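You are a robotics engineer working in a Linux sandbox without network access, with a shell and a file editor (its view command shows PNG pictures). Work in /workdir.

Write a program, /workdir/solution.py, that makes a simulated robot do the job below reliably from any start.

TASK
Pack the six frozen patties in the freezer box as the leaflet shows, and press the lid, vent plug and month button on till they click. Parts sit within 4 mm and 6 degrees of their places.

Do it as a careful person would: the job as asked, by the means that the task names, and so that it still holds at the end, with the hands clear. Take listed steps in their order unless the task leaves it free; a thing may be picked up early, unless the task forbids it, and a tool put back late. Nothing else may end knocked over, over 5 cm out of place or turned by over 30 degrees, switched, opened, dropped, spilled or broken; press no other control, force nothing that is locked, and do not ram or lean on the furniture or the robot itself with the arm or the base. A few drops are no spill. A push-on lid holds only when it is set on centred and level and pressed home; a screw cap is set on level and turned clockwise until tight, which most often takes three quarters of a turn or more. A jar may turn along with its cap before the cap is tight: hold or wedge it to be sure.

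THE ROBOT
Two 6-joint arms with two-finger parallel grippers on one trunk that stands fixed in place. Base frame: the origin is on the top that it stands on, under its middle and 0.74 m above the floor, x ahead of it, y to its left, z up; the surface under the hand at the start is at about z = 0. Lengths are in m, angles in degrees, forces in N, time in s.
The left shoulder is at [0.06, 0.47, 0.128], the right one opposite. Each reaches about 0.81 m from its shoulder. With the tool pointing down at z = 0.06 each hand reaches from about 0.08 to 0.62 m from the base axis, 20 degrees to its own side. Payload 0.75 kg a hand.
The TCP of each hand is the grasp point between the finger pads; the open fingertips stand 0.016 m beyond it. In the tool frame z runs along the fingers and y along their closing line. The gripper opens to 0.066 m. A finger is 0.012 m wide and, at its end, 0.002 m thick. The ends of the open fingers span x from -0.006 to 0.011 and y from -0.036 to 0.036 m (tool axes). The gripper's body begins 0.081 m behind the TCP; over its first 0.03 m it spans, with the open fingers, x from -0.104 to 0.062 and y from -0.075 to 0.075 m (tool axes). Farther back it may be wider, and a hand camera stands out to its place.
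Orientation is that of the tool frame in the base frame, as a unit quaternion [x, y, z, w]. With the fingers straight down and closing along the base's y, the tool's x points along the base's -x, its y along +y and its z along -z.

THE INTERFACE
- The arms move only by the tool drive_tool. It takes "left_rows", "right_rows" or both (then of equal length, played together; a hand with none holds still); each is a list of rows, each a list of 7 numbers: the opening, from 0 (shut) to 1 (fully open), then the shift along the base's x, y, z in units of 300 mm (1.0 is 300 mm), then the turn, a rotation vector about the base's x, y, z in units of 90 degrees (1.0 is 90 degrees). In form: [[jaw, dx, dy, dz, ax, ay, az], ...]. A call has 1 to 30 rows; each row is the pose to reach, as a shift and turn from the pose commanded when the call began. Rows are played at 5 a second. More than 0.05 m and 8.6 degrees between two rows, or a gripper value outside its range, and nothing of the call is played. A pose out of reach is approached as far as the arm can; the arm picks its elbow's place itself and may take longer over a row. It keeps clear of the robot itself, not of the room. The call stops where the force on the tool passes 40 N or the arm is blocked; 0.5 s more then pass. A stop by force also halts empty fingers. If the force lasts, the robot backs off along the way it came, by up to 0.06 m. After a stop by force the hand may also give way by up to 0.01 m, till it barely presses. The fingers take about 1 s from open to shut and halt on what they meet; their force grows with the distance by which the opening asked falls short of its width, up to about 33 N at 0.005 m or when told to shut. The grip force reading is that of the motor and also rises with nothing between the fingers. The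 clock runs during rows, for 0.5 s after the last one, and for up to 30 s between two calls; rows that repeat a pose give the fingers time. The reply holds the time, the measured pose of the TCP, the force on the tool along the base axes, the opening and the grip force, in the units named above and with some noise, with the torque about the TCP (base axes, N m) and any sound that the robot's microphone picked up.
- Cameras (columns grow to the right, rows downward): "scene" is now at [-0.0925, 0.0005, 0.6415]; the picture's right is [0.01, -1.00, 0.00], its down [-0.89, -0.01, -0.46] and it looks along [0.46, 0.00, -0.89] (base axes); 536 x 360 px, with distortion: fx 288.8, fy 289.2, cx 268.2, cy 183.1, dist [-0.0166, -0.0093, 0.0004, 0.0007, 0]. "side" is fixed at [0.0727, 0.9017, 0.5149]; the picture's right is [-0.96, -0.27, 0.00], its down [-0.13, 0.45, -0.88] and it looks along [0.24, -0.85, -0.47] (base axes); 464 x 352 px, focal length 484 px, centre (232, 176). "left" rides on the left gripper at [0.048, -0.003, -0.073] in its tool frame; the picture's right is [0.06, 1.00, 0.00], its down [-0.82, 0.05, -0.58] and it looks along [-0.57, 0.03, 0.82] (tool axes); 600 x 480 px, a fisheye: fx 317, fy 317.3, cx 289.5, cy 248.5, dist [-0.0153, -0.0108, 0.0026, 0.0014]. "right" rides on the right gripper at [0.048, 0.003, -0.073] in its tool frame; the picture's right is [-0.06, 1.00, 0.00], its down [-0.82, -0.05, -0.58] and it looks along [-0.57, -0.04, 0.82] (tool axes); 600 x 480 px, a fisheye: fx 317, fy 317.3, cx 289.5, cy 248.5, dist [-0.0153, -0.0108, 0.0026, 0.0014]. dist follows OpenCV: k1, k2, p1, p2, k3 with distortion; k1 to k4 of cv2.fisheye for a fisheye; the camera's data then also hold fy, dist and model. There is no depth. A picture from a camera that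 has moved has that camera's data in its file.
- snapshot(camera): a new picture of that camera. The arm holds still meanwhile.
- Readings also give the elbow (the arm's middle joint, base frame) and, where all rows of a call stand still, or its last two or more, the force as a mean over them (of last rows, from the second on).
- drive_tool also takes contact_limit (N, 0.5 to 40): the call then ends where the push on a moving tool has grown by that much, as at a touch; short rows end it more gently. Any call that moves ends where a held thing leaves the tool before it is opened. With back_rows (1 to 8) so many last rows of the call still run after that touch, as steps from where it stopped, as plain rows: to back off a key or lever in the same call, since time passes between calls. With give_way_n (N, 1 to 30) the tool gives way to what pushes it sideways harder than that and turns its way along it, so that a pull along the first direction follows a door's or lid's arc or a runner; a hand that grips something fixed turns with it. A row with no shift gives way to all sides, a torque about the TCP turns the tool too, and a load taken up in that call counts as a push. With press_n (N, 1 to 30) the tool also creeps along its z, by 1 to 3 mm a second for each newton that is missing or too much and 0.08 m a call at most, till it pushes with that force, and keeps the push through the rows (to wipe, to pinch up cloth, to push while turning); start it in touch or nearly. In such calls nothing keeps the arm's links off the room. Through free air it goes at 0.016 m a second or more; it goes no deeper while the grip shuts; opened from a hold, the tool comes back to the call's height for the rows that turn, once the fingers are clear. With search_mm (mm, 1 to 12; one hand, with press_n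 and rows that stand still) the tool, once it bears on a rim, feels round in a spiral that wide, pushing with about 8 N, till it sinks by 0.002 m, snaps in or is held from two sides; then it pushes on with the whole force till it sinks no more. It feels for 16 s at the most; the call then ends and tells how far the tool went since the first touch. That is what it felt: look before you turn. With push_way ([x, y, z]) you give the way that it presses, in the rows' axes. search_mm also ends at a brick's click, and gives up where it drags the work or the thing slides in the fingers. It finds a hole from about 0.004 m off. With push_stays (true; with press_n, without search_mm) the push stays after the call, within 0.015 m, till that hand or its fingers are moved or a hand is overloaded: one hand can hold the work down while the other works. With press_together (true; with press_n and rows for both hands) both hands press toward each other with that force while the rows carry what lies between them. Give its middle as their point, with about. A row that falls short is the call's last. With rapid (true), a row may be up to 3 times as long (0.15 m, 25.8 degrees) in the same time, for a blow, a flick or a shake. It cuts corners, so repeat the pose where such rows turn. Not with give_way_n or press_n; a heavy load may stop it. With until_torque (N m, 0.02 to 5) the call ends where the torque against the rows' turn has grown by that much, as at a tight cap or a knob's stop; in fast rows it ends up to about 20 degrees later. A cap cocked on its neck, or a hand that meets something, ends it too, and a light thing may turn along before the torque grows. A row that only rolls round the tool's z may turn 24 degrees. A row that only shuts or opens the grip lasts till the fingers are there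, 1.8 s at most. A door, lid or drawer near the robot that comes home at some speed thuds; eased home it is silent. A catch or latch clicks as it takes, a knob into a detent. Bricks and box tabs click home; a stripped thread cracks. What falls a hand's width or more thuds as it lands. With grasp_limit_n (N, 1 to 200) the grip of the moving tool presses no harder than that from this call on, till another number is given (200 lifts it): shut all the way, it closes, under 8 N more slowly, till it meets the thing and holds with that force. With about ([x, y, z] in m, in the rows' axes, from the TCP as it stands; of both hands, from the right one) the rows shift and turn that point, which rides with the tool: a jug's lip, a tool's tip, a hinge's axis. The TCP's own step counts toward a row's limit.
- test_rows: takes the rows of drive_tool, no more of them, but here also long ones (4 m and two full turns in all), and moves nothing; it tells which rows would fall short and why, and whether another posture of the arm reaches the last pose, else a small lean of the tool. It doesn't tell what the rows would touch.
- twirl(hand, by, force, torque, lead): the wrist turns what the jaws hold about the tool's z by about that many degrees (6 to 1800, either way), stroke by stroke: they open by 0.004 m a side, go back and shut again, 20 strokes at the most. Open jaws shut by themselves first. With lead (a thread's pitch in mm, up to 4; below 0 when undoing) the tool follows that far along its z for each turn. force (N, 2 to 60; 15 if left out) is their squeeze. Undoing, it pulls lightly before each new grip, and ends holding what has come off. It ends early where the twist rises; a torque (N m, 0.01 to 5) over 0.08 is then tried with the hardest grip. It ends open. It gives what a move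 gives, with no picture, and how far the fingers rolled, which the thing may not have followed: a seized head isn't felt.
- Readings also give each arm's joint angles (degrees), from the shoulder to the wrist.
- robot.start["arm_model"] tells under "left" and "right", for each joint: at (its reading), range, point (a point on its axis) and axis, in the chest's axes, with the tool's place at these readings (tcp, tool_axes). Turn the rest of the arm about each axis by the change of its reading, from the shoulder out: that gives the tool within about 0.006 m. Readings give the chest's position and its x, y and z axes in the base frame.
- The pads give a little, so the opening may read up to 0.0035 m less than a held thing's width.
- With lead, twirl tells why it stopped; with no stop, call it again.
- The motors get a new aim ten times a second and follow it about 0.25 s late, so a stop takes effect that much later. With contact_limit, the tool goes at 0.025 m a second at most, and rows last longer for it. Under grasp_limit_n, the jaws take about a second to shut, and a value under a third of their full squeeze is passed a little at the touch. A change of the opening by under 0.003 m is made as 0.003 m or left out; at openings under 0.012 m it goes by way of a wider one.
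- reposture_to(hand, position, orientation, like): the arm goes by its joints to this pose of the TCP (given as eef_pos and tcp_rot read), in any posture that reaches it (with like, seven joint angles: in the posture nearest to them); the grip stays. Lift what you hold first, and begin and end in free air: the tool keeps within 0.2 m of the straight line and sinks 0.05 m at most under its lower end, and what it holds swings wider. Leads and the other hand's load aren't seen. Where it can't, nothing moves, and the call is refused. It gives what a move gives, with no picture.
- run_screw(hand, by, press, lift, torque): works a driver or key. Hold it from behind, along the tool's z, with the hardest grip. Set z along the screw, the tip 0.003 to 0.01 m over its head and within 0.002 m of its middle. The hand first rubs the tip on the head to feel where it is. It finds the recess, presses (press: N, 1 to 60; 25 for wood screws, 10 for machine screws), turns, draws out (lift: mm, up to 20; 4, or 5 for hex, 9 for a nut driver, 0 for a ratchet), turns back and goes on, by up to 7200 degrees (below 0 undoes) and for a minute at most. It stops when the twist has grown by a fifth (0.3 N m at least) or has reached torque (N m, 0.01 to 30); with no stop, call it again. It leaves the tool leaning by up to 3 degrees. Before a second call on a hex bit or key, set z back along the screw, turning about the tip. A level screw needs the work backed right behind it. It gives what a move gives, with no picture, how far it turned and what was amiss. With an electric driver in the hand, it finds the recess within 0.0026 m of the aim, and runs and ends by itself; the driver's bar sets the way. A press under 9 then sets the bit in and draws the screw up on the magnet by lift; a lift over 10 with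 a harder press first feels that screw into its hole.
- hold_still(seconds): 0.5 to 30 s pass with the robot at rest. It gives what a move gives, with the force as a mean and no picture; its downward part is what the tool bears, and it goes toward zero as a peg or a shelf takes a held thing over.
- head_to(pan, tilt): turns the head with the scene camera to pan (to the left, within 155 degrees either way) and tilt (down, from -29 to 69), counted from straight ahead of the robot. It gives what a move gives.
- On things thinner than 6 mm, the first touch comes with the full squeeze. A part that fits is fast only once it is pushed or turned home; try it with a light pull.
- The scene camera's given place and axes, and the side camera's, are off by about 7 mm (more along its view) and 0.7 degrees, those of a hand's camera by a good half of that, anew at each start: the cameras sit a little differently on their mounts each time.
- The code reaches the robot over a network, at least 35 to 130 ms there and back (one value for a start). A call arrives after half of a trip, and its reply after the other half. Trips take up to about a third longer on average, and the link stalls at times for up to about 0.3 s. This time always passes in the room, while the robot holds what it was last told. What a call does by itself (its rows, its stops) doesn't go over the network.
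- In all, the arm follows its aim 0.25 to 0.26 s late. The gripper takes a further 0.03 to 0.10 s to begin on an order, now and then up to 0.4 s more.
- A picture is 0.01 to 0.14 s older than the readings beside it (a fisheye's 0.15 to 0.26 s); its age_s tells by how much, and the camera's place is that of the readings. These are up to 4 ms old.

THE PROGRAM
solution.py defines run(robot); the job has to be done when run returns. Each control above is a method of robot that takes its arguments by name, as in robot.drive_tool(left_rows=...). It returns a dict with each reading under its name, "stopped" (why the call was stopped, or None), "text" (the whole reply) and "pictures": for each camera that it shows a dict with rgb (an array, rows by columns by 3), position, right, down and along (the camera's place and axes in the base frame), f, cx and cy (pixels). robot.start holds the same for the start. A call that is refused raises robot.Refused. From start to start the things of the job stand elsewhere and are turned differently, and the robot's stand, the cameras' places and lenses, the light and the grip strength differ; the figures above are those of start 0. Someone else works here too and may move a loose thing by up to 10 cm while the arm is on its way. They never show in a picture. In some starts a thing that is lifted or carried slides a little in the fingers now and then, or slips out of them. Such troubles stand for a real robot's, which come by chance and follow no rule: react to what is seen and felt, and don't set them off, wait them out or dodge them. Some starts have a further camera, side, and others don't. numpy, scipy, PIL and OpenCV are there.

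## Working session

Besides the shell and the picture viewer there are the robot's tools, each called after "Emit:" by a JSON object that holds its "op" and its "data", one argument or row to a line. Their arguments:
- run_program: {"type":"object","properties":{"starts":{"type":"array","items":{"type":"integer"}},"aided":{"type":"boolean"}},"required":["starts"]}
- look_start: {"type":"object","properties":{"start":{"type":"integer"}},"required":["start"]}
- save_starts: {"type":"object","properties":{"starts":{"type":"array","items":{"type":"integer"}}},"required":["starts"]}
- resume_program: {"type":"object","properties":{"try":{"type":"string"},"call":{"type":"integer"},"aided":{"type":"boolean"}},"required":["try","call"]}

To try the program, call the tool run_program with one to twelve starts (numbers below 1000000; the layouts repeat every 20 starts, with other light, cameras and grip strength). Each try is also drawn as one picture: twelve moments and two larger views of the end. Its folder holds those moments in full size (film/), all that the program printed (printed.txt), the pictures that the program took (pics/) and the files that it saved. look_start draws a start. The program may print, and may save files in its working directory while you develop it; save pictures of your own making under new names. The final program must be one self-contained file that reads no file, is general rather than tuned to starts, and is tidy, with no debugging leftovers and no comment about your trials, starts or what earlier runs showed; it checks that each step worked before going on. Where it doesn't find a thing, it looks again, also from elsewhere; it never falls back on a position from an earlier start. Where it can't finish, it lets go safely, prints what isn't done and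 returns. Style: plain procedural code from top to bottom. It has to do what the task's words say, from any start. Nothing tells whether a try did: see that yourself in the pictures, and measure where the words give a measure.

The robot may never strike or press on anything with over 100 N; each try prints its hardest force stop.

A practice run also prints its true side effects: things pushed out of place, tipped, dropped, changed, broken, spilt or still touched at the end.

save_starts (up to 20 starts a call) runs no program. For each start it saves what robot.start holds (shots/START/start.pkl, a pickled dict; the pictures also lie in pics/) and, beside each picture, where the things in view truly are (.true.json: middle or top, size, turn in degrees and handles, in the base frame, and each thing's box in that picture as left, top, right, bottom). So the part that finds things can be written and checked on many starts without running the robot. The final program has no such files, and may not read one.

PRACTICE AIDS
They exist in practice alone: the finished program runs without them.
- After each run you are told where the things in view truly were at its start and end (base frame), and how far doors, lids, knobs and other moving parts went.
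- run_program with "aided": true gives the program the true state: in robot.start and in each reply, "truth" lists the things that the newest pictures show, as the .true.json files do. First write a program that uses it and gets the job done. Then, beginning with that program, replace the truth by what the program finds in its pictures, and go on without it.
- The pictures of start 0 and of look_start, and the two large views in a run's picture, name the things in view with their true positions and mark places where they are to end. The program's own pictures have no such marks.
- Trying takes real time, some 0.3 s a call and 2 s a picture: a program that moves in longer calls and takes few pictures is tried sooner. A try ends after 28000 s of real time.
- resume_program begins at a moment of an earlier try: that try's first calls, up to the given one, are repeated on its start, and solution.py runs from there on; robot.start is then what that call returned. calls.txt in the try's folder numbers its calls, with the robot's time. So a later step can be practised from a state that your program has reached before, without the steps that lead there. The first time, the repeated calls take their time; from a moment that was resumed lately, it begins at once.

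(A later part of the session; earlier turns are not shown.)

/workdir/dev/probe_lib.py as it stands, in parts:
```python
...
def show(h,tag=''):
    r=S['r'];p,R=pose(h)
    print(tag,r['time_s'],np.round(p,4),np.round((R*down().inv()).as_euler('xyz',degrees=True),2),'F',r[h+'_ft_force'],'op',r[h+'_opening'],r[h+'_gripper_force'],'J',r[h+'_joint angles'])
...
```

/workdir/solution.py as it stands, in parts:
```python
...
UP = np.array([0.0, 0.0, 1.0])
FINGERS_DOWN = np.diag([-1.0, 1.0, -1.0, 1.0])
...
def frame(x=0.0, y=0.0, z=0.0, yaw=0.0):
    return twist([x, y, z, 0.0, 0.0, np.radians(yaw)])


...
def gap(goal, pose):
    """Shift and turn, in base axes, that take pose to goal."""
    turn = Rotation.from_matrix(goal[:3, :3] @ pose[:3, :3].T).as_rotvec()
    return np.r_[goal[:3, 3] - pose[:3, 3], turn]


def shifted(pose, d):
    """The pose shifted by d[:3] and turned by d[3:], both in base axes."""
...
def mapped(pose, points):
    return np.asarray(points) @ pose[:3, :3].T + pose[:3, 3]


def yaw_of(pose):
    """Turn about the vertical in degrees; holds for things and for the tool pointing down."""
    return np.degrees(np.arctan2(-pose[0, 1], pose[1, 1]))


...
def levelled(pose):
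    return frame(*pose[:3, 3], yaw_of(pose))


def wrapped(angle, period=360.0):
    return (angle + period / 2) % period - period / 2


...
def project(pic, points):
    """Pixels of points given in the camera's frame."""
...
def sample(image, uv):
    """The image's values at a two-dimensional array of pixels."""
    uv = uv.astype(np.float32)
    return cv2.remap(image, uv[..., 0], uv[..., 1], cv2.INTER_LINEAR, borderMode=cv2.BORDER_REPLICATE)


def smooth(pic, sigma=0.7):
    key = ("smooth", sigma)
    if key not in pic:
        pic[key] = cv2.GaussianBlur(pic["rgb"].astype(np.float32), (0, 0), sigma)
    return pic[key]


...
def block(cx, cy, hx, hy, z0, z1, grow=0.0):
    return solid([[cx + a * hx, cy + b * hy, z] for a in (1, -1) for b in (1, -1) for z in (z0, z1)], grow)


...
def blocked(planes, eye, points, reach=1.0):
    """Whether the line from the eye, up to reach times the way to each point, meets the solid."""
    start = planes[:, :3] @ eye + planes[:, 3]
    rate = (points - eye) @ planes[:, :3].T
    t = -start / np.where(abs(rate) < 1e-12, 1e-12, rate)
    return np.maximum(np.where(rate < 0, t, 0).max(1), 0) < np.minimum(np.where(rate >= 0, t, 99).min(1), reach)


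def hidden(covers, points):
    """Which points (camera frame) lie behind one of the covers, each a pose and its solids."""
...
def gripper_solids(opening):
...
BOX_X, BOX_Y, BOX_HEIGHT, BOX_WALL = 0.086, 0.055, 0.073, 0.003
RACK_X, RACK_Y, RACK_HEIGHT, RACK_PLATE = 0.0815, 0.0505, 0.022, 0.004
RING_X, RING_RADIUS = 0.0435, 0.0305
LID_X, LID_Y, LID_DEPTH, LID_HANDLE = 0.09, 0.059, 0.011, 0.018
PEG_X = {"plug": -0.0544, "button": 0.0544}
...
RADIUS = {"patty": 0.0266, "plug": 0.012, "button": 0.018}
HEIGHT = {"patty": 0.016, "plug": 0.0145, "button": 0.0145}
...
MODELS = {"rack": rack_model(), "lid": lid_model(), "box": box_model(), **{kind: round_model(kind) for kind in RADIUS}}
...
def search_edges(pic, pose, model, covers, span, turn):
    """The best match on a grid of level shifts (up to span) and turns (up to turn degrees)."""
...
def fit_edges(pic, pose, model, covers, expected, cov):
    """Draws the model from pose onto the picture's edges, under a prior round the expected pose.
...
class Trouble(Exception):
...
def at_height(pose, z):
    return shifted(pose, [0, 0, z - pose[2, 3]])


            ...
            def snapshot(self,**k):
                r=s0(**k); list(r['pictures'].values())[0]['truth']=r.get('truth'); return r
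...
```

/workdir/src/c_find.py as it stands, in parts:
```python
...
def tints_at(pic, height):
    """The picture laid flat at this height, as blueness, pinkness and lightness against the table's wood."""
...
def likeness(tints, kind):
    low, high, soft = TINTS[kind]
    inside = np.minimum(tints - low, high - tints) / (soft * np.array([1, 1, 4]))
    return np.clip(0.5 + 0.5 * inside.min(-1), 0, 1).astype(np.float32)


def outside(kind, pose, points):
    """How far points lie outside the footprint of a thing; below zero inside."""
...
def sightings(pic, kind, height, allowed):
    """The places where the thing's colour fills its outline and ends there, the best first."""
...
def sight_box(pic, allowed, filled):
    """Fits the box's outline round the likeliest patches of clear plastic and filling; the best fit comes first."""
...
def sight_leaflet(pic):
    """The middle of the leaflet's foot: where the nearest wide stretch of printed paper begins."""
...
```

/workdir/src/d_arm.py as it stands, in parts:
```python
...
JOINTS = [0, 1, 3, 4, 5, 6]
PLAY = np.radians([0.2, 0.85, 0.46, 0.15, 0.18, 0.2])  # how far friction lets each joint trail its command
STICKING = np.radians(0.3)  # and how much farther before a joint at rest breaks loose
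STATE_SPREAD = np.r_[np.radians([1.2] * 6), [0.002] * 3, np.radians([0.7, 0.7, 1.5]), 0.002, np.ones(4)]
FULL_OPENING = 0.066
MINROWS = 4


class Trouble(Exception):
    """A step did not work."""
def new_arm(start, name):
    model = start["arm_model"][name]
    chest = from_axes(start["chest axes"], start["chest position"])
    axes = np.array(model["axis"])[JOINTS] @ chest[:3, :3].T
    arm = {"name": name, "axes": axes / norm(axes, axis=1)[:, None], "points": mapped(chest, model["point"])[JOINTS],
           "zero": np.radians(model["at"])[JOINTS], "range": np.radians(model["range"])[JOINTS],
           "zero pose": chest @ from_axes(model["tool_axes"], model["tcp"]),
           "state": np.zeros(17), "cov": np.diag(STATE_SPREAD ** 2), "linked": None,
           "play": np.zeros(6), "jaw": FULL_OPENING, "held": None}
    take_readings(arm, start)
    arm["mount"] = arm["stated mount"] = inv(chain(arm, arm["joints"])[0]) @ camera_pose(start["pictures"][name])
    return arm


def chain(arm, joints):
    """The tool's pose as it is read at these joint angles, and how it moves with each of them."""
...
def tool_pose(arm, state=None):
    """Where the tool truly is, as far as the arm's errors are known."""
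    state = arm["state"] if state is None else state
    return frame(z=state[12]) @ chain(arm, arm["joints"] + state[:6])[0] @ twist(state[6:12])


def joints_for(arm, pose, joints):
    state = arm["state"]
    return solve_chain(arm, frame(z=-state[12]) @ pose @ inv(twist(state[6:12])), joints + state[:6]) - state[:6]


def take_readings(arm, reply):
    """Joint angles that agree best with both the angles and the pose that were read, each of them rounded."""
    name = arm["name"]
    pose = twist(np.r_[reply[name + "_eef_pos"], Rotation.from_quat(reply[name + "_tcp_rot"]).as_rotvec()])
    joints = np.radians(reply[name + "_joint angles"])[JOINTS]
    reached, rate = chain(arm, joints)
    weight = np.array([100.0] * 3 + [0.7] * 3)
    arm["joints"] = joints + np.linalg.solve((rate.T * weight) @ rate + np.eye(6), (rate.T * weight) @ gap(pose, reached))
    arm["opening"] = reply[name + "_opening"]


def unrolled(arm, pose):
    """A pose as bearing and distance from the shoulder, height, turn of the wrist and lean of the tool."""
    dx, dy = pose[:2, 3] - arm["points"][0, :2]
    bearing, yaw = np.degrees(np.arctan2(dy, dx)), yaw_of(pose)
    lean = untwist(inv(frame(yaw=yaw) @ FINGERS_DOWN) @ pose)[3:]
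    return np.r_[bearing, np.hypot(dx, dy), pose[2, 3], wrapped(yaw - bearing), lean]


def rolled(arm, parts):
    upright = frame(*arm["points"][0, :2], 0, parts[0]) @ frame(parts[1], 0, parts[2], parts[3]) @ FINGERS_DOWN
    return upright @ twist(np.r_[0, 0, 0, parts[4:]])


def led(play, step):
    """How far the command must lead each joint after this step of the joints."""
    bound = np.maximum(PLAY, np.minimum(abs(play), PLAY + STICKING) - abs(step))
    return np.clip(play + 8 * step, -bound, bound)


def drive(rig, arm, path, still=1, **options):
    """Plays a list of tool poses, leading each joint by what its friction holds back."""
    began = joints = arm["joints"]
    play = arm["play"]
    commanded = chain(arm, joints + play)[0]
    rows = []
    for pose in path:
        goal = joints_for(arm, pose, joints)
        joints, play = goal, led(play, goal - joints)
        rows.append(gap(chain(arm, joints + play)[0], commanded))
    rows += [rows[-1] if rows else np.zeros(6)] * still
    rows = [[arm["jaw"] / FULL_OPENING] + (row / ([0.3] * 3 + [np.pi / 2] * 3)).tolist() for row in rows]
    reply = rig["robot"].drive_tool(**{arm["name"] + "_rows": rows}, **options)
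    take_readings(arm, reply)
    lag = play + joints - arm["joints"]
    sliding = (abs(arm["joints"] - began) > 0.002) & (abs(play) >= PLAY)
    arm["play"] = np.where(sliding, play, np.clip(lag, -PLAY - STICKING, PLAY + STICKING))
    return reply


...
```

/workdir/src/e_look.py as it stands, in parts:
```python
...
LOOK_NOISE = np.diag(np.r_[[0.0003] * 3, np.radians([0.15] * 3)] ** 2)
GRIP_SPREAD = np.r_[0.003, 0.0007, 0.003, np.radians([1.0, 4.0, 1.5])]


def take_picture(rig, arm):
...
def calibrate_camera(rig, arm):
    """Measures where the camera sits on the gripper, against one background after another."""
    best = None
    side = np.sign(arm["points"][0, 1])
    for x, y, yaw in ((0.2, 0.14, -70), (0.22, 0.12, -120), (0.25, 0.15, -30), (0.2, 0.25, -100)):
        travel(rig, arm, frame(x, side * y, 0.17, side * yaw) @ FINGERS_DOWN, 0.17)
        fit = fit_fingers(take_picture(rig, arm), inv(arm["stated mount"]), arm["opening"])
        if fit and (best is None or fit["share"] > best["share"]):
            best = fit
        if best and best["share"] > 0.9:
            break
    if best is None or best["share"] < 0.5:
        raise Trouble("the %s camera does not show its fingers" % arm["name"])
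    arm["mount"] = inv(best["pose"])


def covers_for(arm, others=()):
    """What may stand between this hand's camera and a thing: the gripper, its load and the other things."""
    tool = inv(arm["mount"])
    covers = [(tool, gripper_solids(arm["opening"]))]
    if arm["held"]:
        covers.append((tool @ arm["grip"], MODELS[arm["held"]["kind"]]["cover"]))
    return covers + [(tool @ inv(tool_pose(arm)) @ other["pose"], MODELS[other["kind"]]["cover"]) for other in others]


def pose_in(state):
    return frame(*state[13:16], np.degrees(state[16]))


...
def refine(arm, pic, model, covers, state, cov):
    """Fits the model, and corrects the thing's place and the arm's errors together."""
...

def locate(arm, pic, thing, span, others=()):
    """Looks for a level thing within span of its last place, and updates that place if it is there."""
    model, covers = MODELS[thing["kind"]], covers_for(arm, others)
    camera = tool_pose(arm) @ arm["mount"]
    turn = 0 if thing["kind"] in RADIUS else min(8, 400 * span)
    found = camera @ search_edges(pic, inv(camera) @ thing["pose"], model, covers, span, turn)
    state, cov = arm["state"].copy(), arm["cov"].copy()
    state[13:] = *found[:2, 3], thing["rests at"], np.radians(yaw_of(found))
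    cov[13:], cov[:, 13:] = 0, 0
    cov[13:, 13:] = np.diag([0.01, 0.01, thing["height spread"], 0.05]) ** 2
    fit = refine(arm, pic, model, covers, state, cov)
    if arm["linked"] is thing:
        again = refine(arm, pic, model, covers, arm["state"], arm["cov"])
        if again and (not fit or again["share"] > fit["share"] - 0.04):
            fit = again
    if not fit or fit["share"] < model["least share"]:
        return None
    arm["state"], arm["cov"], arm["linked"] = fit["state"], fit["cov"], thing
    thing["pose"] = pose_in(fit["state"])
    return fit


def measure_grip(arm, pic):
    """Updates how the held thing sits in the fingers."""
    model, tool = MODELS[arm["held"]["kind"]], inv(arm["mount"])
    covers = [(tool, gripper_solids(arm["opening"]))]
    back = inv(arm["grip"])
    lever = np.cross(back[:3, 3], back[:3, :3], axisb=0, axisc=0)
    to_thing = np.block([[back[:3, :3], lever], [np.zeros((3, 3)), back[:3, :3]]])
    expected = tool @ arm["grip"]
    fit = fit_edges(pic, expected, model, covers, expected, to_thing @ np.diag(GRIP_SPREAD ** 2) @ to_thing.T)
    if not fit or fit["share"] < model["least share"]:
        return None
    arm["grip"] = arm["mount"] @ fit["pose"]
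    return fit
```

```bash
cd /workdir; python3 - <<'E'
p='/workdir/src/d_arm.py'; s=open(p).read()
s=s.replace("PLAY = np.radians([0.2, 0.85, 0.46, 0.15, 0.18, 0.2])","PLAY = np.radians([0.16, 0.82, 0.37, 0.11, 0.14, 0.15])").replace("STICKING = np.radians(0.3)","STICKING = np.radians(0.2)").replace("MINROWS = 4\n","TRAVEL_HEIGHT = 0.14\nWRIST_RANGE = 165.0\n")
a=s.index('def drive(')
s=s[:a]+'''def send(rig, arm, commands, still=1, **options):
    """Plays a list of joint commands as rows, and keeps track of how far the command leads the joints."""
    commands = [arm["joints"] + arm["play"]] + commands
    commands += commands[-1:] * still
    poses = [chain(arm, command)[0] for command in commands]
    rows = [[arm["jaw"] / FULL_OPENING] + (gap(pose, poses[0]) / ROW_UNITS).tolist() for pose in poses[1:]]
    reply = rig["robot"].drive_tool(**{arm["name"] + "_rows": rows}, **options)
    take_readings(arm, reply)
    arm["play"] = commands[-1] - arm["joints"]
    rig["clicks"] += any("snap" in line or "click" in line for line in reply["text"].split("\\n") if "heard" in line)
    if arm["held"] and arm["opening"] < GRIP_WIDTH[arm["held"]["kind"]] / 2:
        rig["lost"], arm["held"] = arm["held"], None
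        arm["play"] = np.zeros(6)
        raise Trouble("the %s slipped out of the fingers" % rig["lost"]["kind"])
    if reply["stopped"]:
        arm["play"] = np.zeros(6)
        raise Trouble("the %s arm was stopped: %s" % (arm["name"], reply["stopped"]))


def drive(rig, arm, path):
    """Plays a list of tool poses, leading each joint by what its friction holds back."""
    began = joints = arm["joints"]
    play, commands = arm["play"], []
    for pose in path:
        goal = joints_for(arm, pose, joints)
        joints, play = goal, led(play, goal - joints)
        commands.append(joints + play)
    send(rig, arm, commands)
    sliding = (abs(arm["joints"] - began) > 0.002) & (abs(play) >= PLAY)
    arm["play"] = np.where(sliding, play, np.clip(arm["play"], -PLAY - STICKING, PLAY + STICKING))


def between(arm, start, goal, share):
    """A pose on the way from start to goal: nearly a straight line, but never close past the shoulder."""
    a, b = unrolled(arm, start), unrolled(arm, goal)
    parts, swing = a + (b - a) * share, np.radians(b[0] - a[0])
    parts[1] = max(parts[1] * np.cos(swing / 2) / np.cos(swing * (share - 0.5)), min(a[1], b[1], 0.28))
    return rolled(arm, parts)


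def move(rig, arm, goal, step=0.035):
    """Eases the tool to the goal, by at most about step in a row."""
    here = tool_pose(arm)
    start, end = unrolled(arm, here), unrolled(arm, goal)
    way = end - start
    length = norm([np.radians(way[0]) * max(start[1], end[1]), way[1], way[2]])
    turn = max(norm([way[0] + way[3], *np.degrees(way[4:])]), abs(way[3]) / 2)
    count = int(1.5 * max(length / step, turn / 7.0)) + 4
    if count > 27:
        move(rig, arm, between(arm, here, goal, 0.5), step)
        return move(rig, arm, goal, step)
    drive(rig, arm, [between(arm, here, goal, s * s * (3 - 2 * s)) for s in np.arange(1, count + 1) / count])


def settle(rig, arm, goal, within=0.0006):
    """Moves to the goal and corrects until the tool is there sideways."""
    for _ in range(7):
        move(rig, arm, goal, 0.015)
        miss = gap(goal, tool_pose(arm))
        if max(norm(miss[:2]), abs(miss[2]) / 4, norm(miss[3:]) * 0.08) < within:
            break


def lower(rig, arm, goal, step):
    """Straight down to the goal in short steps; gives the height that is left where something is in the way."""
    height = tool_pose(arm)[2, 3]
    for z in np.linspace(height, goal[2, 3], int((height - goal[2, 3]) / step) + 2)[1:]:
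        force = arm["force"][2]
        move(rig, arm, at_height(goal, z), 0.01)
        behind = tool_pose(arm)[2, 3] - z
        if behind > 0.002 and arm["force"][2] - force < 8:
            move(rig, arm, at_height(goal, z), 0.01)
        if tool_pose(arm)[2, 3] - z > max(0.002, 0.6 * behind):
            break
    return tool_pose(arm)[2, 3] - goal[2, 3]


def rise(rig, arm, height, step=0.035):
    """Straight up; the first stretch is made in short moves, each of which keeps the tool on its line."""
    start = tool_pose(arm)
    for z in start[2, 3] + np.array([0.008, 0.025]):
        if z < height - 0.01:
            move(rig, arm, at_height(start, z), 0.01)
    if start[2, 3] < height - 0.005:
        move(rig, arm, at_height(start, height), step)


def press(rig, arm, lowest):
    """Pushes down harder and harder until a click is heard. Only shoulder and elbow are loaded, so the tip stays put."""
    clicks, spot = rig["clicks"], tool_pose(arm)
    for _ in range(16):
        if rig["clicks"] > clicks or arm["force"][2] > PRESS_FORCE or tool_pose(arm)[2, 3] < lowest:
            break
        rate = chain(arm, arm["joints"])[1]
        load = rate[2] * [0, 1, 1, 0, 0, 0]
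        drift = gap(at_height(spot, tool_pose(arm)[2, 3]), tool_pose(arm))
        more = 0.5 * np.linalg.solve(rate, drift) - 0.002 * load / (load @ load)
        send(rig, arm, [arm["joints"] + arm["play"] + share * more for share in (0.5, 1.0)], still=2)
    move(rig, arm, at_height(spot, tool_pose(arm)[2, 3]), 0.01)
    return rig["clicks"] > clicks


def set_jaw(rig, arm, opening):
    arm["jaw"] = opening
    send(rig, arm, [], still=3, grasp_limit_n=GRIP_FORCE)


def spare_reach(arm, pose):
    """How much farther out the arm could hold the tool at this height."""
    return 0.585 - 0.3 * max(pose[2, 3] - 0.08, 0) - unrolled(arm, pose)[1]


def room(rig, arm, pose):
    """The least distance from the gripper's body to the head's post, the arm's own foot and the leaning leaflet."""
    points = mapped(pose, BODY)
    post = norm(points[:, :2], axis=1) - 0.035
    foot = norm(points[:, :2] - arm["points"][0, :2], axis=1) - 0.055
    leaflet = np.maximum(rig["leaflet"][0] + 0.3 * points[:, 2] - points[:, 0],
                         abs(points[:, 1] - rig["leaflet"][1]) - LEAFLET_HALF_WIDTH)
    return min(post.min(), foot.min(), leaflet.min())


def travel(rig, arm, goal, height=TRAVEL_HEIGHT):
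    """Up to the height, over to the goal and down to it. Where room is short, the wrist turns out in the open."""
    rise(rig, arm, height)
    here, over = tool_pose(arm), at_height(goal, max(height, goal[2, 3]))
    rooms = [room(rig, arm, between(arm, here, over, share)) for share in np.linspace(0, 1, 25)]
    if min(rooms) < min(rooms[0], rooms[-1], 0.025) - 0.003:
        for end in (here, over):
            open_place = np.array([-35 * np.sign(arm["points"][0, 1]), 0.3, over[2, 3], unrolled(arm, end)[3], 0, 0, 0])
            move(rig, arm, rolled(arm, open_place))
    move(rig, arm, over)
    if goal[2, 3] < height:
        move(rig, arm, goal)


def park(rig, arm, outward=0.0):
    """Takes the hand aside, out of the head's view and the other hand's way."""
    goal = rolled(arm, np.array([outward * np.sign(arm["points"][0, 1]), 0.23, 0.21, 0, 0, 0, 0]))
    if norm(gap(goal, tool_pose(arm))[:3]) > 0.03:
        travel(rig, arm, goal)
'''
s=s.replace('''    arm["opening"] = reply[name + "_opening"]
''','''    arm["opening"] = reply[name + "_opening"]
    arm["force"] = np.array(reply.get(name + "_mean force", reply[name + "_ft_force"]))
''')
s=s.replace("WRIST_RANGE = 165.0\n",'''WRIST_RANGE = 165.0
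GRIP_FORCE, PRESS_FORCE = 15.0, 34.0
GRIP_WIDTH = {"box": 0.0026, "rack": 0.0073, "lid": 0.0155, "patty": 0.0525, "plug": 0.0228, "button": 0.0347}
ROW_UNITS = np.array([0.3] * 3 + [np.pi / 2] * 3)
BODY = np.array([[x, y, -0.081] for x in np.linspace(-0.104, 0.062, 7) for y in np.linspace(-0.075, 0.075, 7)])
''')
open(p,'w').write(s)

p='/workdir/src/e_look.py'; s=open(p).read()
s=s.replace('MODELS[arm["held"]["kind"]]["cover"]','COVERS[arm["held"]["kind"]]').replace('MODELS[other["kind"]]["cover"]','COVERS[other["kind"]]')
s=s.replace("0.17, side * yaw) @ FINGERS_DOWN, 0.17)","0.17, side * yaw) @ FINGERS_DOWN)")
s=s.replace("GRIP_SPREAD = np.r_[0.003, 0.0007, 0.003, np.radians([1.0, 4.0, 1.5])]\n",'''GRIP_SPREAD = np.r_[0.003, 0.0007, 0.003, np.radians([1.0, 4.0, 1.5])]
ROUND_GRIP_SPREAD = np.r_[0.003, 0.0005, 0.0012, np.radians([0.3, 1.0, 0.3])]
''')
a=s.index('def locate(')
s=s[:a]+'''def locate(arm, pic, thing, span, others=()):
    """Looks for a level thing within span of its last place, and updates that place if it is there."""
    kind = thing["kind"]
    model, covers = MODELS[kind], covers_for(arm, others)
    camera = tool_pose(arm) @ arm["mount"]
    turn = 0 if kind in RADIUS else min(10, 400 * span)
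    fits = []
    for flip in (0, 180) if kind == "lid" and span > 0.02 else (0,):
        found = camera @ search_edges(pic, inv(camera) @ thing["pose"] @ frame(yaw=flip), model, covers, span, turn)
        state, cov = arm["state"].copy(), arm["cov"].copy()
        state[13:] = *found[:2, 3], thing["rests at"], np.radians(yaw_of(found))
        cov[13:], cov[:, 13:] = 0, 0
        cov[13:, 13:] = np.diag([0.01, 0.01, thing["height spread"], 0.05]) ** 2
        fits.append(refine(arm, pic, model, covers, state, cov))
    fit = max(filter(None, fits), key=lambda fit: fit["share"], default=None)
    if arm["linked"] is thing:
        again = refine(arm, pic, model, covers, arm["state"], arm["cov"])
        if again and (not fit or again["share"] > fit["share"] - 0.04):
            fit = again
    if not fit or fit["share"] < LEAST_SHARE[kind]:
        return None
    arm["state"], arm["cov"], arm["linked"] = fit["state"], fit["cov"], thing
    thing["pose"] = pose_in(fit["state"])
    return fit


def look_at(rig, arm, thing, span, others=()):
    """Locates the thing from where the hand is, else from a little higher and farther back; gives the picture."""
    for step in (None, frame(x=0.015, z=-0.015)):
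        if step is not None:
            move(rig, arm, tool_pose(arm) @ step)
        pic = take_picture(rig, arm)
        if arm["held"]:
            measure_grip(arm, pic)
        if locate(arm, pic, thing, span, others):
            return pic
    raise Trouble("the %s is not where it was" % thing["kind"])


def measure_grip(arm, pic):
    """Updates how the held thing sits in the fingers; if it has slid, it is sought farther off."""
    kind, tool = arm["held"]["kind"], inv(arm["mount"])
    covers = [(tool, gripper_solids(arm["opening"]))]
    back = inv(arm["grip"])
    lever = np.cross(back[:3, 3], back[:3, :3], axisb=0, axisc=0)
    to_thing = np.block([[back[:3, :3], lever], [np.zeros((3, 3)), back[:3, :3]]])
    cov = to_thing @ np.diag((ROUND_GRIP_SPREAD if kind in RADIUS else GRIP_SPREAD) ** 2) @ to_thing.T
    expected = tool @ arm["grip"]
    fit = fit_edges(pic, expected, MODELS[kind], covers, expected, cov)
    if not fit or fit["share"] < LEAST_SHARE[kind]:
        raise Trouble("the %s does not sit right in the fingers" % kind)
    arm["grip"] = arm["mount"] @ fit["pose"]
    return fit
'''
open(p,'w').write(s)
E
cat > src/f_job.py <<'E'
# ---------------------------------------------------------------- the survey

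ORDER = ["rack", "patty", "patty"] * 3 + ["lid", "plug", "button"]
SIGHT_HEIGHT = {"lid": 0.016, "rack": 0.008, "patty": 0.012, "plug": 0.009, "button": 0.009}
PAD_X = 0.0028  # the middle of the fingertips along the tool's x
# the TCP's height over the thing's origin, where that origin lies along the tool's x, and the opening before the grip
GRIPS = {"rack": (0.023, -0.008, 0.03), "lid": (0.02, -0.008, 0.036), "patty": (0.024, PAD_X, FULL_OPENING),
         "plug": (0.0205, PAD_X, 0.038), "button": (0.0205, PAD_X, 0.05)}


def new_thing(kind, pose, height_spread):
    return {"kind": kind, "pose": pose, "rests at": pose[2, 3], "height spread": height_spread}


def hand_over(pose, yaw, height, x=PAD_X):
    """The tool pointing down at this height over the pose, whose origin then lies at the tool's x."""
    return frame(*pose[:2, 3], pose[2, 3] + height, yaw) @ FINGERS_DOWN @ frame(x=-x)


def nearest_arm(rig, pose):
    return max(rig["arms"], key=lambda arm: spare_reach(arm, pose))


def make_way(rig, arm):
    for other in rig["arms"]:
        if other is not arm:
            park(rig, other)


def ease(rig, arm, pose):
    """How well the arm can hold the tool like this: by room round the hand, then by a wrist near its middle."""
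    wrist = abs(unrolled(arm, pose)[3])
    return min(room(rig, arm, pose), 0.03) - 0.01 * wrist / 180 - (wrist > WRIST_RANGE)


def packed(rig, kind):
    return [thing for thing in rig["packed"] if thing["kind"] == kind]


def outer_part(rig):
    """What shows of the box from above: the lid once it is on."""
    return (packed(rig, "lid") or [rig["box"]])[0]


def carry_along(rig, thing):
    """The box and all in it follow one of its parts that has been located anew."""
    rig["box"]["pose"] = thing["pose"] @ inv(thing["seat"])
    for part in rig["packed"]:
        part["pose"] = rig["box"]["pose"] @ part["seat"]


def look_at_box(rig, arm, span):
    """Locates the box from above, with the fingers across its long axis, as they bring racks and lid."""
    outer = outer_part(rig)
    make_way(rig, arm)
    arm["jaw"] = FULL_OPENING
    view = max((hand_over(outer["pose"], yaw_of(outer["pose"]) + turn, 0.075) for turn in (90, -90)),
               key=lambda pose: ease(rig, arm, pose))
    parts = unrolled(arm, view)
    parts[1] += min(spare_reach(arm, view) - 0.015, 0)
    travel(rig, arm, rolled(arm, parts))
    look_at(rig, arm, outer, span, packed(rig, "plug"))
    carry_along(rig, outer)


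def survey(rig, wanted):
    """Finds the box and the loose parts with the head's camera, from one side after another till the wanted kind shows."""
    box, outer = rig["box"], outer_part(rig)
    for pan, outward in ((4, 0), (22, 30), (-18, -20)):
        for arm in rig["arms"]:
            park(rig, arm, outward)
        rig["robot"].head_to(pan=pan, tilt=60)
        pic = rig["robot"].snapshot(camera="scene")["pictures"]["scene"]
        rig["leaflet"] = sight_leaflet(pic)
        reach = np.min([norm(GRID[..., :2] - arm["points"][0, :2], axis=-1) for arm in rig["arms"]], axis=0)
        allowed = (GRID[..., 0] < rig["leaflet"][0]) | (abs(GRID[..., 1] - rig["leaflet"][1]) > LEAFLET_HALF_WIDTH + 0.03)
        allowed &= (reach > 0.08) & (reach < 0.66) & (GRID[..., 0] > -0.07)
        near = abs(GRID[..., 1]) < 0.35 if box["pose"] is None else outside("box", box["pose"], GRID) < 0.07
        if outer is box:
            places = sight_box(pic, allowed & near, bool(rig["packed"]))
        else:
            places = sightings(pic, "lid", outer["rests at"], near)
        for place in places:
            known = outer["pose"]
            turn = 0 if known is None or abs(wrapped(yaw_of(place) - yaw_of(known))) < 90 else 180
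            outer["pose"] = place @ frame(yaw=turn)
            try:
                look_at_box(rig, nearest_arm(rig, place), 0.045)
                break
            except Trouble:
                outer["pose"] = known
        else:
            continue
        # The hand has seen the box more exactly; the head's picture is shifted to agree with it.
        error = (outer["pose"] - place)[:3, 3] * [1, 1, 0]
        pic["position"] = np.array(pic["position"]) + error
        rig["leaflet"] = rig["leaflet"] + error[:2]
        back = inv(box["pose"])
        behind_box = blocked(block(0, 0, LID_X, LID_Y, -BOX_HEIGHT, 0.01, 0.004), mapped(back, pic["position"]),
                             mapped(back, GRID.reshape(-1, 3))).reshape(allowed.shape)
        rig["bare"] = (likeness(tints_at(pic, 0.006), "wood") > 0.4) | behind_box
        rig["loose"] = []
        for kind, height in SIGHT_HEIGHT.items():
            for pose in sightings(pic, kind, height, allowed & ~behind_box)[:ORDER.count(kind) - len(packed(rig, kind))]:
                rig["loose"].append(new_thing(kind, at_height(pose, 0.002 + LID_DEPTH * (kind == "lid")), 0.002))
                allowed &= outside(kind, pose, GRID) > 0
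        if any(thing["kind"] == wanted for thing in rig["loose"]):
            return
    raise Trouble("the box or a loose %s is nowhere to be seen" % wanted)


# ---------------------------------------------------------------- bringing the box within reach of both hands


def box_ease(rig, pose):
    """How much reach and room both hands have to spare over the two ends of a box that stands like this."""
    ends = [hand_over(pose @ frame(x=x), yaw_of(pose) + 90, 0.06) for x in PEG_X.values()]
    return min(min(spare_reach(arm, end), norm(end[:2, 3]) - 0.115) for arm in rig["arms"] for end in ends)


def box_spot(rig):
    """A bare spot on the table where both hands reach the box well."""
    taken = ~rig["bare"]
    for thing in rig["loose"]:
        taken |= outside(thing["kind"], thing["pose"], GRID) < 0.012
    taken = GRID[cv2.morphologyEx(taken.astype(np.uint8), cv2.MORPH_OPEN, np.ones((3, 3))) > 0]
    taken = taken[(abs(taken[:, 0] - 0.22) < 0.2) & (abs(taken[:, 1]) < 0.2)]
    spots = [frame(x, y, BOX_HEIGHT) for x in np.arange(0.19, 0.26, 0.01) for y in np.arange(-0.07, 0.071, 0.005)]
    margins = [(box_ease(rig, spot), np.min(outside("box", spot, taken), initial=0.04)) for spot in spots]
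    return spots[np.argmax([min(pair) + 0.1 * sum(pair) for pair in margins])]


def box_holds(rig):
    """The ways to take the box, as tool poses in its frame: by the middle of a wall, or by the lid's handle."""
    if packed(rig, "lid"):
        return [hand_over(frame(z=LID_PLATE), yaw, GRIPS["lid"][0]) for yaw in (90, -90)]
    x, y = BOX_X - BOX_WALL / 2, BOX_Y - BOX_WALL / 2
    walls = [(frame(y=y), 0), (frame(y=-y), 0), (frame(x=x), 90), (frame(x=-x), 90)]
    return [hand_over(wall, yaw + flip, -0.002) for wall, yaw in walls for flip in (0, 180)]


def bring_box(rig):
    box, outer = rig["box"], outer_part(rig)
    goal = box_spot(rig)
    goal = goal @ frame(yaw=180 * (abs(wrapped(yaw_of(box["pose"]))) > 90))
    turn = wrapped(yaw_of(goal) - yaw_of(box["pose"]))

    def merit(choice):
        arm, hold = choice
        ends = [shifted(pose @ hold, 0.04 * UP) for pose in (box["pose"], goal)]
        start, end = (unrolled(arm, pose) for pose in ends)
        long_way_round = abs(end[0] + end[3] - start[0] - start[3] - turn) > 90
        return (min(ease(rig, arm, pose) + min(spare_reach(arm, pose) - 0.03, 0) for pose in ends)
                - 0.1 * abs(hold[0, 3]) - long_way_round)

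    arm, hold = max(((arm, hold) for arm in rig["arms"] for hold in box_holds(rig)), key=merit)
    make_way(rig, arm)
    arm["jaw"] = 0.02 if outer is box else GRIPS["lid"][2]
    for height, span in ((0.075, 0.03), (0.045, 0.01)):
        travel(rig, arm, shifted(box["pose"] @ hold, height * UP), BOX_HEIGHT + height)
        look_at(rig, arm, outer, span, packed(rig, "plug"))
        carry_along(rig, outer)
    settle(rig, arm, shifted(box["pose"] @ hold, 0.025 * UP), 0.001)
    grasp(rig, arm, outer, box["pose"] @ hold)
    rise(rig, arm, tool_pose(arm)[2, 3] + 0.035, 0.015)
    down = goal @ outer["seat"] @ inv(arm["grip"])
    move(rig, arm, shifted(down, 0.035 * UP), 0.02)
    if lower(rig, arm, shifted(down, -0.001 * UP), 0.008) > 0.007:
        raise Trouble("something lies under the box")
    release(rig, arm)
    outer["pose"] = at_height(outer["pose"], outer["rests at"])
    look_at_box(rig, arm, 0.02)


# ---------------------------------------------------------------- picking up


def grasp(rig, arm, thing, pose):
    """Goes down round the thing, shuts the fingers and checks by their opening that they hold it."""
    if lower(rig, arm, pose, 0.009) > 0.004:
        raise Trouble("something is in the fingers' way at the %s" % thing["kind"])
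    set_jaw(rig, arm, 0.0)
    if abs(arm["opening"] - GRIP_WIDTH[thing["kind"]]) > 0.0015 + 0.03 * GRIP_WIDTH[thing["kind"]]:
        raise Trouble("the fingers missed the %s" % thing["kind"])
    arm["held"], arm["linked"], arm["taken at"] = thing, None, tool_pose(arm)
    arm["grip"] = inv(shifted(pose, (tool_pose(arm) - pose)[:3, 3] * abs(UP))) @ thing["pose"]


def release(rig, arm, gap_each_side=0.006):
    thing = arm["held"]
    thing["pose"] = levelled(tool_pose(arm) @ arm["grip"])
    arm["held"] = arm["linked"] = None
    set_jaw(rig, arm, min(arm["opening"] + 2 * gap_each_side, FULL_OPENING))
    rise(rig, arm, max(0.105, tool_pose(arm)[2, 3] + 0.03), 0.02)


def clutter(rig, arm, pic, thing, pose):
    """How much stands where the open fingers would come down: the box, or edges in the picture, such as a tray's rim."""
    half = GRIPS[thing["kind"]][2] / 2
    flanks = mapped(pose, [[x, side * y, -0.035] for x in (-0.028, 0.028) for y in (half, half + 0.025) for side in (1, -1)])
    cost = max(0.01 - outside("lid", rig["box"]["pose"], flanks).min(), 0) * 10 * (thing["rests at"] < 0.02)
    if pic is not None:
        tips = mapped(pose, [[x, side * y, 0.018] for x in np.linspace(-0.008, 0.014, 12)
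                             for y in np.linspace(half - 0.002, half + 0.009, 6) for side in (1, -1)])
        tips = mapped(inv(tool_pose(arm) @ arm["mount"]), tips)
        uv = project(pic, tips[~hidden(covers_for(arm, [thing]), tips)])[None]
        if uv.size:
            shade = np.log(smooth(pic, 1.5) + 15)
            slope = np.hypot(*(sample(shade, uv + step) - sample(shade, uv - step) for step in 2.0 * np.eye(2))).max(-1)
            cost += 0.3 * np.maximum(slope - 0.12, 0).mean()
    return cost


def grip_turn(rig, arm, thing, pic=None):
    """The hand's turn for taking this thing; for handled parts it is counted from the part's own."""
    height, x, _ = GRIPS[thing["kind"]]

    def merit(turn):
        pose = hand_over(thing["pose"], yaw_of(thing["pose"]) + turn, height, x)
        return ease(rig, arm, pose) - (clutter(rig, arm, pic, thing, pose) if thing["kind"] in RADIUS else 0)

    return max(range(0, 360, 10) if thing["kind"] in RADIUS else (90, 270), key=merit)


def pick(rig, arm, thing, others=()):
    height, x, opening = GRIPS[thing["kind"]]

    def over(extra):
        return hand_over(thing["pose"], yaw_of(thing["pose"]) + turn, height + extra, x)

    make_way(rig, arm)
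    arm["jaw"] = FULL_OPENING
    turn = grip_turn(rig, arm, thing)
    travel(rig, arm, at_height(over(0), TRAVEL_HEIGHT))
    turn = grip_turn(rig, arm, thing, look_at(rig, arm, thing, 0.045, others))
    arm["jaw"] = opening
    travel(rig, arm, over(0.04))
    look_at(rig, arm, thing, 0.012, others)
    settle(rig, arm, over(0.02), 0.001)
    grasp(rig, arm, thing, over(0))
    rise(rig, arm, tool_pose(arm)[2, 3] + 0.04, 0.02)
    measure_grip(arm, take_picture(rig, arm))


# ---------------------------------------------------------------- setting in place


def next_seat(rig, kind):
    """The part that takes the next thing of this kind, and the thing's place on it."""
    count = len(packed(rig, kind))
    if kind == "rack":
        return rig["box"], frame(z=BOX_FLOOR + count * RACK_HEIGHT - BOX_HEIGHT)
    if kind == "patty":
        return packed(rig, "rack")[-1], frame(x=RING_X * (-1) ** count, z=RACK_PLATE)
    if kind == "lid":
        return rig["box"], frame(z=LID_PLATE)
    return packed(rig, "lid")[0], frame(x=PEG_X[kind])


def lying_on(rig, holder):
    return [] if holder is rig["box"] else [part for part in rig["packed"] if part["holder"] is holder]


def seat_turn(rig, arm, kind, place):
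    """The hand's turn against the place: patties are held across the box, all else along it."""
    return max((0, 180) if kind == "patty" else (90, 270),
               key=lambda turn: ease(rig, arm, hand_over(place, yaw_of(place) + turn, 0.02)))


def holding_at(arm, place, turn):
    """The tool's pose that brings the held thing to the place."""
    if arm["held"]["kind"] in RADIUS:
        tool = frame(yaw=yaw_of(place) + turn) @ FINGERS_DOWN
        return shifted(tool, place[:3, 3] - (tool @ arm["grip"])[:3, 3])
    return min((place @ frame(yaw=flip) @ inv(arm["grip"]) for flip in (0, 180)),
               key=lambda tool: abs(wrapped(yaw_of(tool) - yaw_of(place) - turn)))


def set_down(rig, arm, holder, seat):
    """Lines the held thing up over its seat by sight and lowers it there."""
    kind = arm["held"]["kind"]
    turn = seat_turn(rig, arm, kind, holder["pose"] @ seat)
    # The height at which the thing just clears the rim or the peg. Racks and lid are looked past, from a little ahead.
    clear = BOX_HEIGHT + {"lid": LID_DEPTH, "plug": 0.014, "button": 0.014}.get(kind, 0)
    views = ((0, 0.035), (0, 0.015)) if kind in RADIUS else ((-0.02, 0.045), (-0.016, 0.018))

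    def over(z):
        return holding_at(arm, at_height(holder["pose"] @ seat, z), turn)

    for _ in range(3):
        for (ahead, height), span in zip(views, (0.02, 0.006)):
            travel(rig, arm, over(clear + height) @ frame(x=ahead), over(clear + height)[2, 3])
            look_at(rig, arm, holder, span, lying_on(rig, holder))
        settle(rig, arm, over(clear + 0.008), 0.001)
        measure_grip(arm, take_picture(rig, arm))
        settle(rig, arm, over(clear + 0.003))
        goal = over((holder["pose"] @ seat)[2, 3] + (0.001 if kind in PEG_X or kind == "lid" else -0.001))
        # Deeper down, the box is too narrow for the fingers to open round a patty; it sinks the last bit by itself.
        goal = at_height(goal, max(goal[2, 3], 0.0405)) if kind == "patty" else goal
        entry = over(clear - 0.006)
        if lower(rig, arm, entry, 0.005) < 0.003 and lower(rig, arm, goal, 0.011) < 0.004:
            return
        rise(rig, arm, over(clear + 0.02)[2, 3], 0.015)
    raise Trouble("the %s does not go down to its seat" % kind)


def check_seat(rig, arm, thing, holder, seat):
    """Looks at the thing and its holder together; gives how far it lies off its seat, in the base's axes."""
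    arm["jaw"] = FULL_OPENING
    place = holder["pose"] @ seat
    travel(rig, arm, at_height(hand_over(place, yaw_of(tool_pose(arm)), 0), TRAVEL_HEIGHT))
    thing.update(new_thing(thing["kind"], at_height(thing["pose"], place[2, 3]), 0.003))
    pic = look_at(rig, arm, thing, 0.012, lying_on(rig, holder))
    if thing["kind"] in RADIUS and not locate(arm, pic, holder, 0.012, lying_on(rig, holder) + [thing]):
        raise Trouble("the %s under the %s does not show" % (holder["kind"], thing["kind"]))
    return (thing["pose"] - holder["pose"] @ seat)[:3, 3]


def press_home(rig, arm, thing):
    """Presses on the middle of a part with the shut fingertips until it clicks."""
    top = HEIGHT.get(thing["kind"], LID_HANDLE) + 0.016
    arm["jaw"] = 0.0
    yaw = yaw_of(tool_pose(arm))
    settle(rig, arm, hand_over(thing["pose"], yaw, top + 0.008))
    clicks = rig["clicks"]
    lower(rig, arm, hand_over(thing["pose"], yaw, top), 0.004)
    if rig["clicks"] == clicks:
        press(rig, arm, thing["rests at"] + top - 0.008)
    rise(rig, arm, TRAVEL_HEIGHT, 0.02)
    return rig["clicks"] > clicks


def pack(rig, thing):
    """Takes one loose part to its place and makes sure that it sits there."""
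    kind = thing["kind"]
    arm = nearest_arm(rig, thing["pose"])
    holder, seat = next_seat(rig, kind)
    if holder is rig["box"]:
        look_at_box(rig, arm, 0.02)
    pick(rig, arm, thing)
    clicks = rig["clicks"]
    set_down(rig, arm, holder, seat)
    if kind == "lid" and rig["clicks"] == clicks:
        press(rig, arm, tool_pose(arm)[2, 3] - 0.008)
    release(rig, arm, 0.0018 if kind == "patty" else 0.006)
    off = check_seat(rig, arm, thing, holder, seat)
    print("off", kind, np.round(off * 1e3, 1))
    if kind in PEG_X and rig["clicks"] == clicks:
        press_home(rig, arm, thing)
        print("off", kind, np.round(check_seat(rig, arm, thing, holder, seat) * 1e3, 1))
    if kind in ("lid", "plug", "button") and rig["clicks"] == clicks:
        print("NO CLICK", kind)
    flip = 180 * (abs(wrapped(yaw_of(thing["pose"]) - yaw_of(holder["pose"]))) > 90)
    thing.update({"holder": holder, "seat": holder["seat"] @ seat @ frame(yaw=flip), "height spread": 0.001})
    rig["packed"].append(thing)
    if holder is not rig["box"]:
        carry_along(rig, holder)


def put_back(rig, arm):
    """Sets a held thing down where it was taken, and leaves the hand open and high."""
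    if arm["held"]:
        travel(rig, arm, shifted(arm["taken at"], 0.03 * UP), TRAVEL_HEIGHT if arm["held"] is not outer_part(rig) else 0.11)
        lower(rig, arm, arm["taken at"], 0.008)
        release(rig, arm)
    if arm["jaw"] == 0:
        set_jaw(rig, arm, min(arm["opening"] + 0.004, FULL_OPENING))
    rise(rig, arm, TRAVEL_HEIGHT, 0.02)


def run(robot):
    rig = {"robot": robot, "arms": [new_arm(robot.start, name) for name in ("right", "left")], "clicks": 0,
           "box": {"kind": "box", "pose": None, "rests at": BOX_HEIGHT, "height spread": 0.0005, "seat": np.eye(4)},
           "leaflet": np.array([1.0, 0.0]), "loose": [], "packed": [], "lost": None}
    install(rig)
    try:
        for arm in rig["arms"]:
            make_way(rig, arm)
            calibrate_camera(rig, arm)
        for kind in ORDER:
            for attempt in range(4):
                try:
                    if attempt or not any(thing["kind"] == kind for thing in rig["loose"]):
                        for arm in rig["arms"]:
                            put_back(rig, arm)
                        survey(rig, kind)
                    if box_ease(rig, rig["box"]["pose"]) < 0.008 or abs(wrapped(yaw_of(rig["box"]["pose"]), 180)) > 20:
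                        bring_box(rig)
                    thing = max((thing for thing in rig["loose"] if thing["kind"] == kind),
                                key=lambda thing: (thing["pose"][1, 3] > rig["leaflet"][1], -thing["pose"][0, 3]))
                    rig["loose"] = [other for other in rig["loose"] if other is not thing]
                    pack(rig, thing)
                    break
                except Trouble as trouble:
                    print("TROUBLE", trouble)
            else:
                print("GAVE UP")
                break
        for arm in rig["arms"]:
            put_back(rig, arm)
            park(rig, arm)
    finally:
        dump()
E
cat > dev/hooks.py <<'E'
# ---- practice only
import pickle, time, traceback
LOG={'drive':[],'fits':[],'pics':[]}
TRUE={'freezer box':'box','patty rack':'rack','frozen patty':'patty','freezer box lid':'lid','vent plug':'plug','month button':'button'}
NOW=[0,0]
def install(rig):
    g=globals(); rb=rig['robot']
    def keep(pic):
        for i,p in enumerate(LOG['pics']):
            if p['rgb'] is pic['rgb']: return i
        LOG['pics'].append({k:v for k,v in pic.items() if isinstance(k,str)}); return len(LOG['pics'])-1
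    class P:
        start=rb.start; Refused=rb.Refused; last=None
        def __getattr__(s,n):
            def call(**k):
                r=getattr(rb,n)(**k); s.last=r; NOW[0]=r.get('time_s',NOW[0]); NOW[1]+=1
                if n=='snapshot':
                    p=list(r['pictures'].values())[0]; p['truth']=r.get('truth'); p['call']=NOW[1]
                    if k['camera']=='scene': print('  [%d] scene'%keep(p))
                if r.get('stopped'): print('STOPPED',NOW,r['stopped'])
                for line in r['text'].split('\n'):
                    if 'heard' in line.lower(): print('SOUND',NOW,line)
                return r
            return call
    rig['robot']=proxy=P()
    s0=g['send']
    def send(rig,arm,commands,still=1,**o):
        j0,p0=arm['joints'].copy(),arm['play'].copy(); h=arm['name']; goal=arm.pop('goal',None)
        try: s0(rig,arm,commands,still,**o)
        finally:
            r=proxy.last
            if h+'_ft_force' in r: LOG['drive'].append(dict(h=h,j0=j0,p0=p0,jg=goal,cmd=commands[-1] if commands else j0+p0,j1=arm['joints'].copy(),n=len(commands),F=np.r_[arm['force'],r[h+'_moment']],held=arm['held'] and arm['held']['kind'],t=r['time_s'],op=arm['opening'],call=NOW[1],T=tool_pose(arm),by=[f.name for f in traceback.extract_stack()[-6:-1]]))
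    g['send']=send
    d0=g['drive']
    def drive(rig,arm,path):
        j=arm['joints']
        for T in path[::4]+path[-1:]: j=joints_for(arm,T,j)
        arm['goal']=j; d0(rig,arm,path)
    g['drive']=drive
    t0=g['take_picture']
    def take_picture(rig,arm):
        pic=t0(rig,arm); pic['h']=arm['name']; pic['opening']=arm['opening']; pic['cam']=tool_pose(arm)@arm['mount']; pic['mount']=arm['mount']; keep(pic); return pic
    g['take_picture']=take_picture
    l0=g['locate']
    def locate(arm,pic,thing,span,others=(),**k):
        before=pickle.dumps((arm,thing,span,others,k)); old=thing['pose']
        f=l0(arm,pic,thing,span,others,**k); i=keep(pic)
        LOG['fits'].append(dict(pic=i,what=thing['kind'],fit=f,before=before,cam=tool_pose(arm)@arm['mount'],pose=thing['pose']))
        msg=''
        if f:
            msg='%.2f n%d at %s %.1f moved %s'%(f['share'],f['count'],np.round(thing['pose'][:3,3]*1e3,1),yaw_of(thing['pose']),np.round(gap(thing['pose'],old)[[0,1,2,5]]*[1e3,1e3,1e3,57.3],1))
        c=[t for t in pic.get('truth') or [] if TRUE.get(t['name'])==thing['kind']]
        if c:
            tr=min(c,key=lambda t:norm(np.r_[t['centre'][:2],t['foot_top_z'][0]]-thing['pose'][:3,3])); msg+=' true %s z%s y%s t%s'%(tr['centre'][:2],tr['foot_top_z'][0],tr['yaw'],tr.get('tilt'))
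        print('  [%d] %s %s%s'%(i,thing['kind'],'' if f else 'NOT FOUND',msg))
        return f
    g['locate']=locate
    m0=g['measure_grip']
    def measure_grip(arm,pic):
        before=pickle.dumps(arm); old=arm['grip']; f=None; k=arm['held']['kind']
        try: f=m0(arm,pic)
        finally:
            i=keep(pic); LOG['fits'].append(dict(pic=i,what='held '+k,fit=f,before=before,grip=arm['grip']))
            print('  [%d] held %s'%(i,k),'NOT FOUND' if not f else '%.2f n%d at %s change %s'%(f['share'],f['count'],np.round(arm['grip'][:3,3]*1e3,1),np.round(gap(arm['grip'],old)*([1e3]*3+[57.3]*3),1)))
        return f
    g['measure_grip']=measure_grip
    f0=g['fit_fingers']
    def fit_fingers(pic,*a):
        f=f0(pic,*a); LOG['fits'].append(dict(pic=keep(pic),what='fingers',fit=f)); print('  fingers',f and '%.2f'%f['share']); return f
    g['fit_fingers']=fit_fingers
    def trace(name,show):
        f0=g[name]
        def f(rig,*a,**k):
            if name in ('pack','survey','bring_box'): print('=====',name,NOW,show(rig,*a) if name=='pack' else '')
            r=f0(rig,*a,**k)
            if name!='pack': print('   >',name,show(rig,*a),'' if r is None else r if isinstance(r,bool) else np.round(r,4))
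            return r
        g[name]=f
    miss=lambda arm,T:np.round(gap(T,tool_pose(arm))*([1e3]*3+[57.3]*3),1)
    trace('pack',lambda rig,t,*a:(t['kind'],np.round(t['pose'][:2,3],3).tolist()))
    trace('survey',lambda rig,*a:'leaflet %s '%np.round(rig['leaflet'],3)+' '.join('%s%s'%(t['kind'],np.round(t['pose'][:2,3]*1e3).astype(int)) for t in rig['loose']))
    trace('bring_box',lambda rig:'ease %.3f'%box_ease(rig,rig['box']['pose']))
    trace('lower',lambda rig,arm,T,*a:'z %.4f miss %s F %s'%(T[2,3],miss(arm,T),arm['force']))
    trace('grasp',lambda rig,arm,*a:'%s yaw %.0f wrist %.0f room %.3f opening %.4f'%(arm['name'],yaw_of(tool_pose(arm)),unrolled(arm,tool_pose(arm))[3],room(rig,arm,tool_pose(arm)),arm['opening']))
    trace('press',lambda rig,arm,*a:' '.join('%.0f'%d['F'][2] for d in LOG['drive'][-18:] if 'press' in d['by']))
    trace('release',lambda rig,arm,*a:'opening %.4f'%[d for d in LOG['drive'] if 'set_jaw' in d['by']][-1]['op'])
    LOG['rig']=rig
def dump():
    rig=LOG.pop('rig'); LOG['arms']={a['name']:a for a in rig['arms']}
    for p in LOG['pics']: p['rgb']=cv2.imencode('.png',p['rgb'])[1]
    pickle.dump(LOG,open('log.pkl','wb'))
    print('END',NOW)
np.set_printoptions(suppress=True,linewidth=170)
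E
cat > dev/b.sh <<'E'
cd /workdir; for f in src/[a-f]_*.py dev/hooks.py "$@"; do cat $f; echo; echo; done > solution.py; python3 -m py_compile solution.py
E
bash dev/b.sh; df -h /workdir | tail -1; du -sh runs/008_start0
```

```text
/dev/vda        252G  2.2G   79G   3% /
101M	runs/008_start0
```

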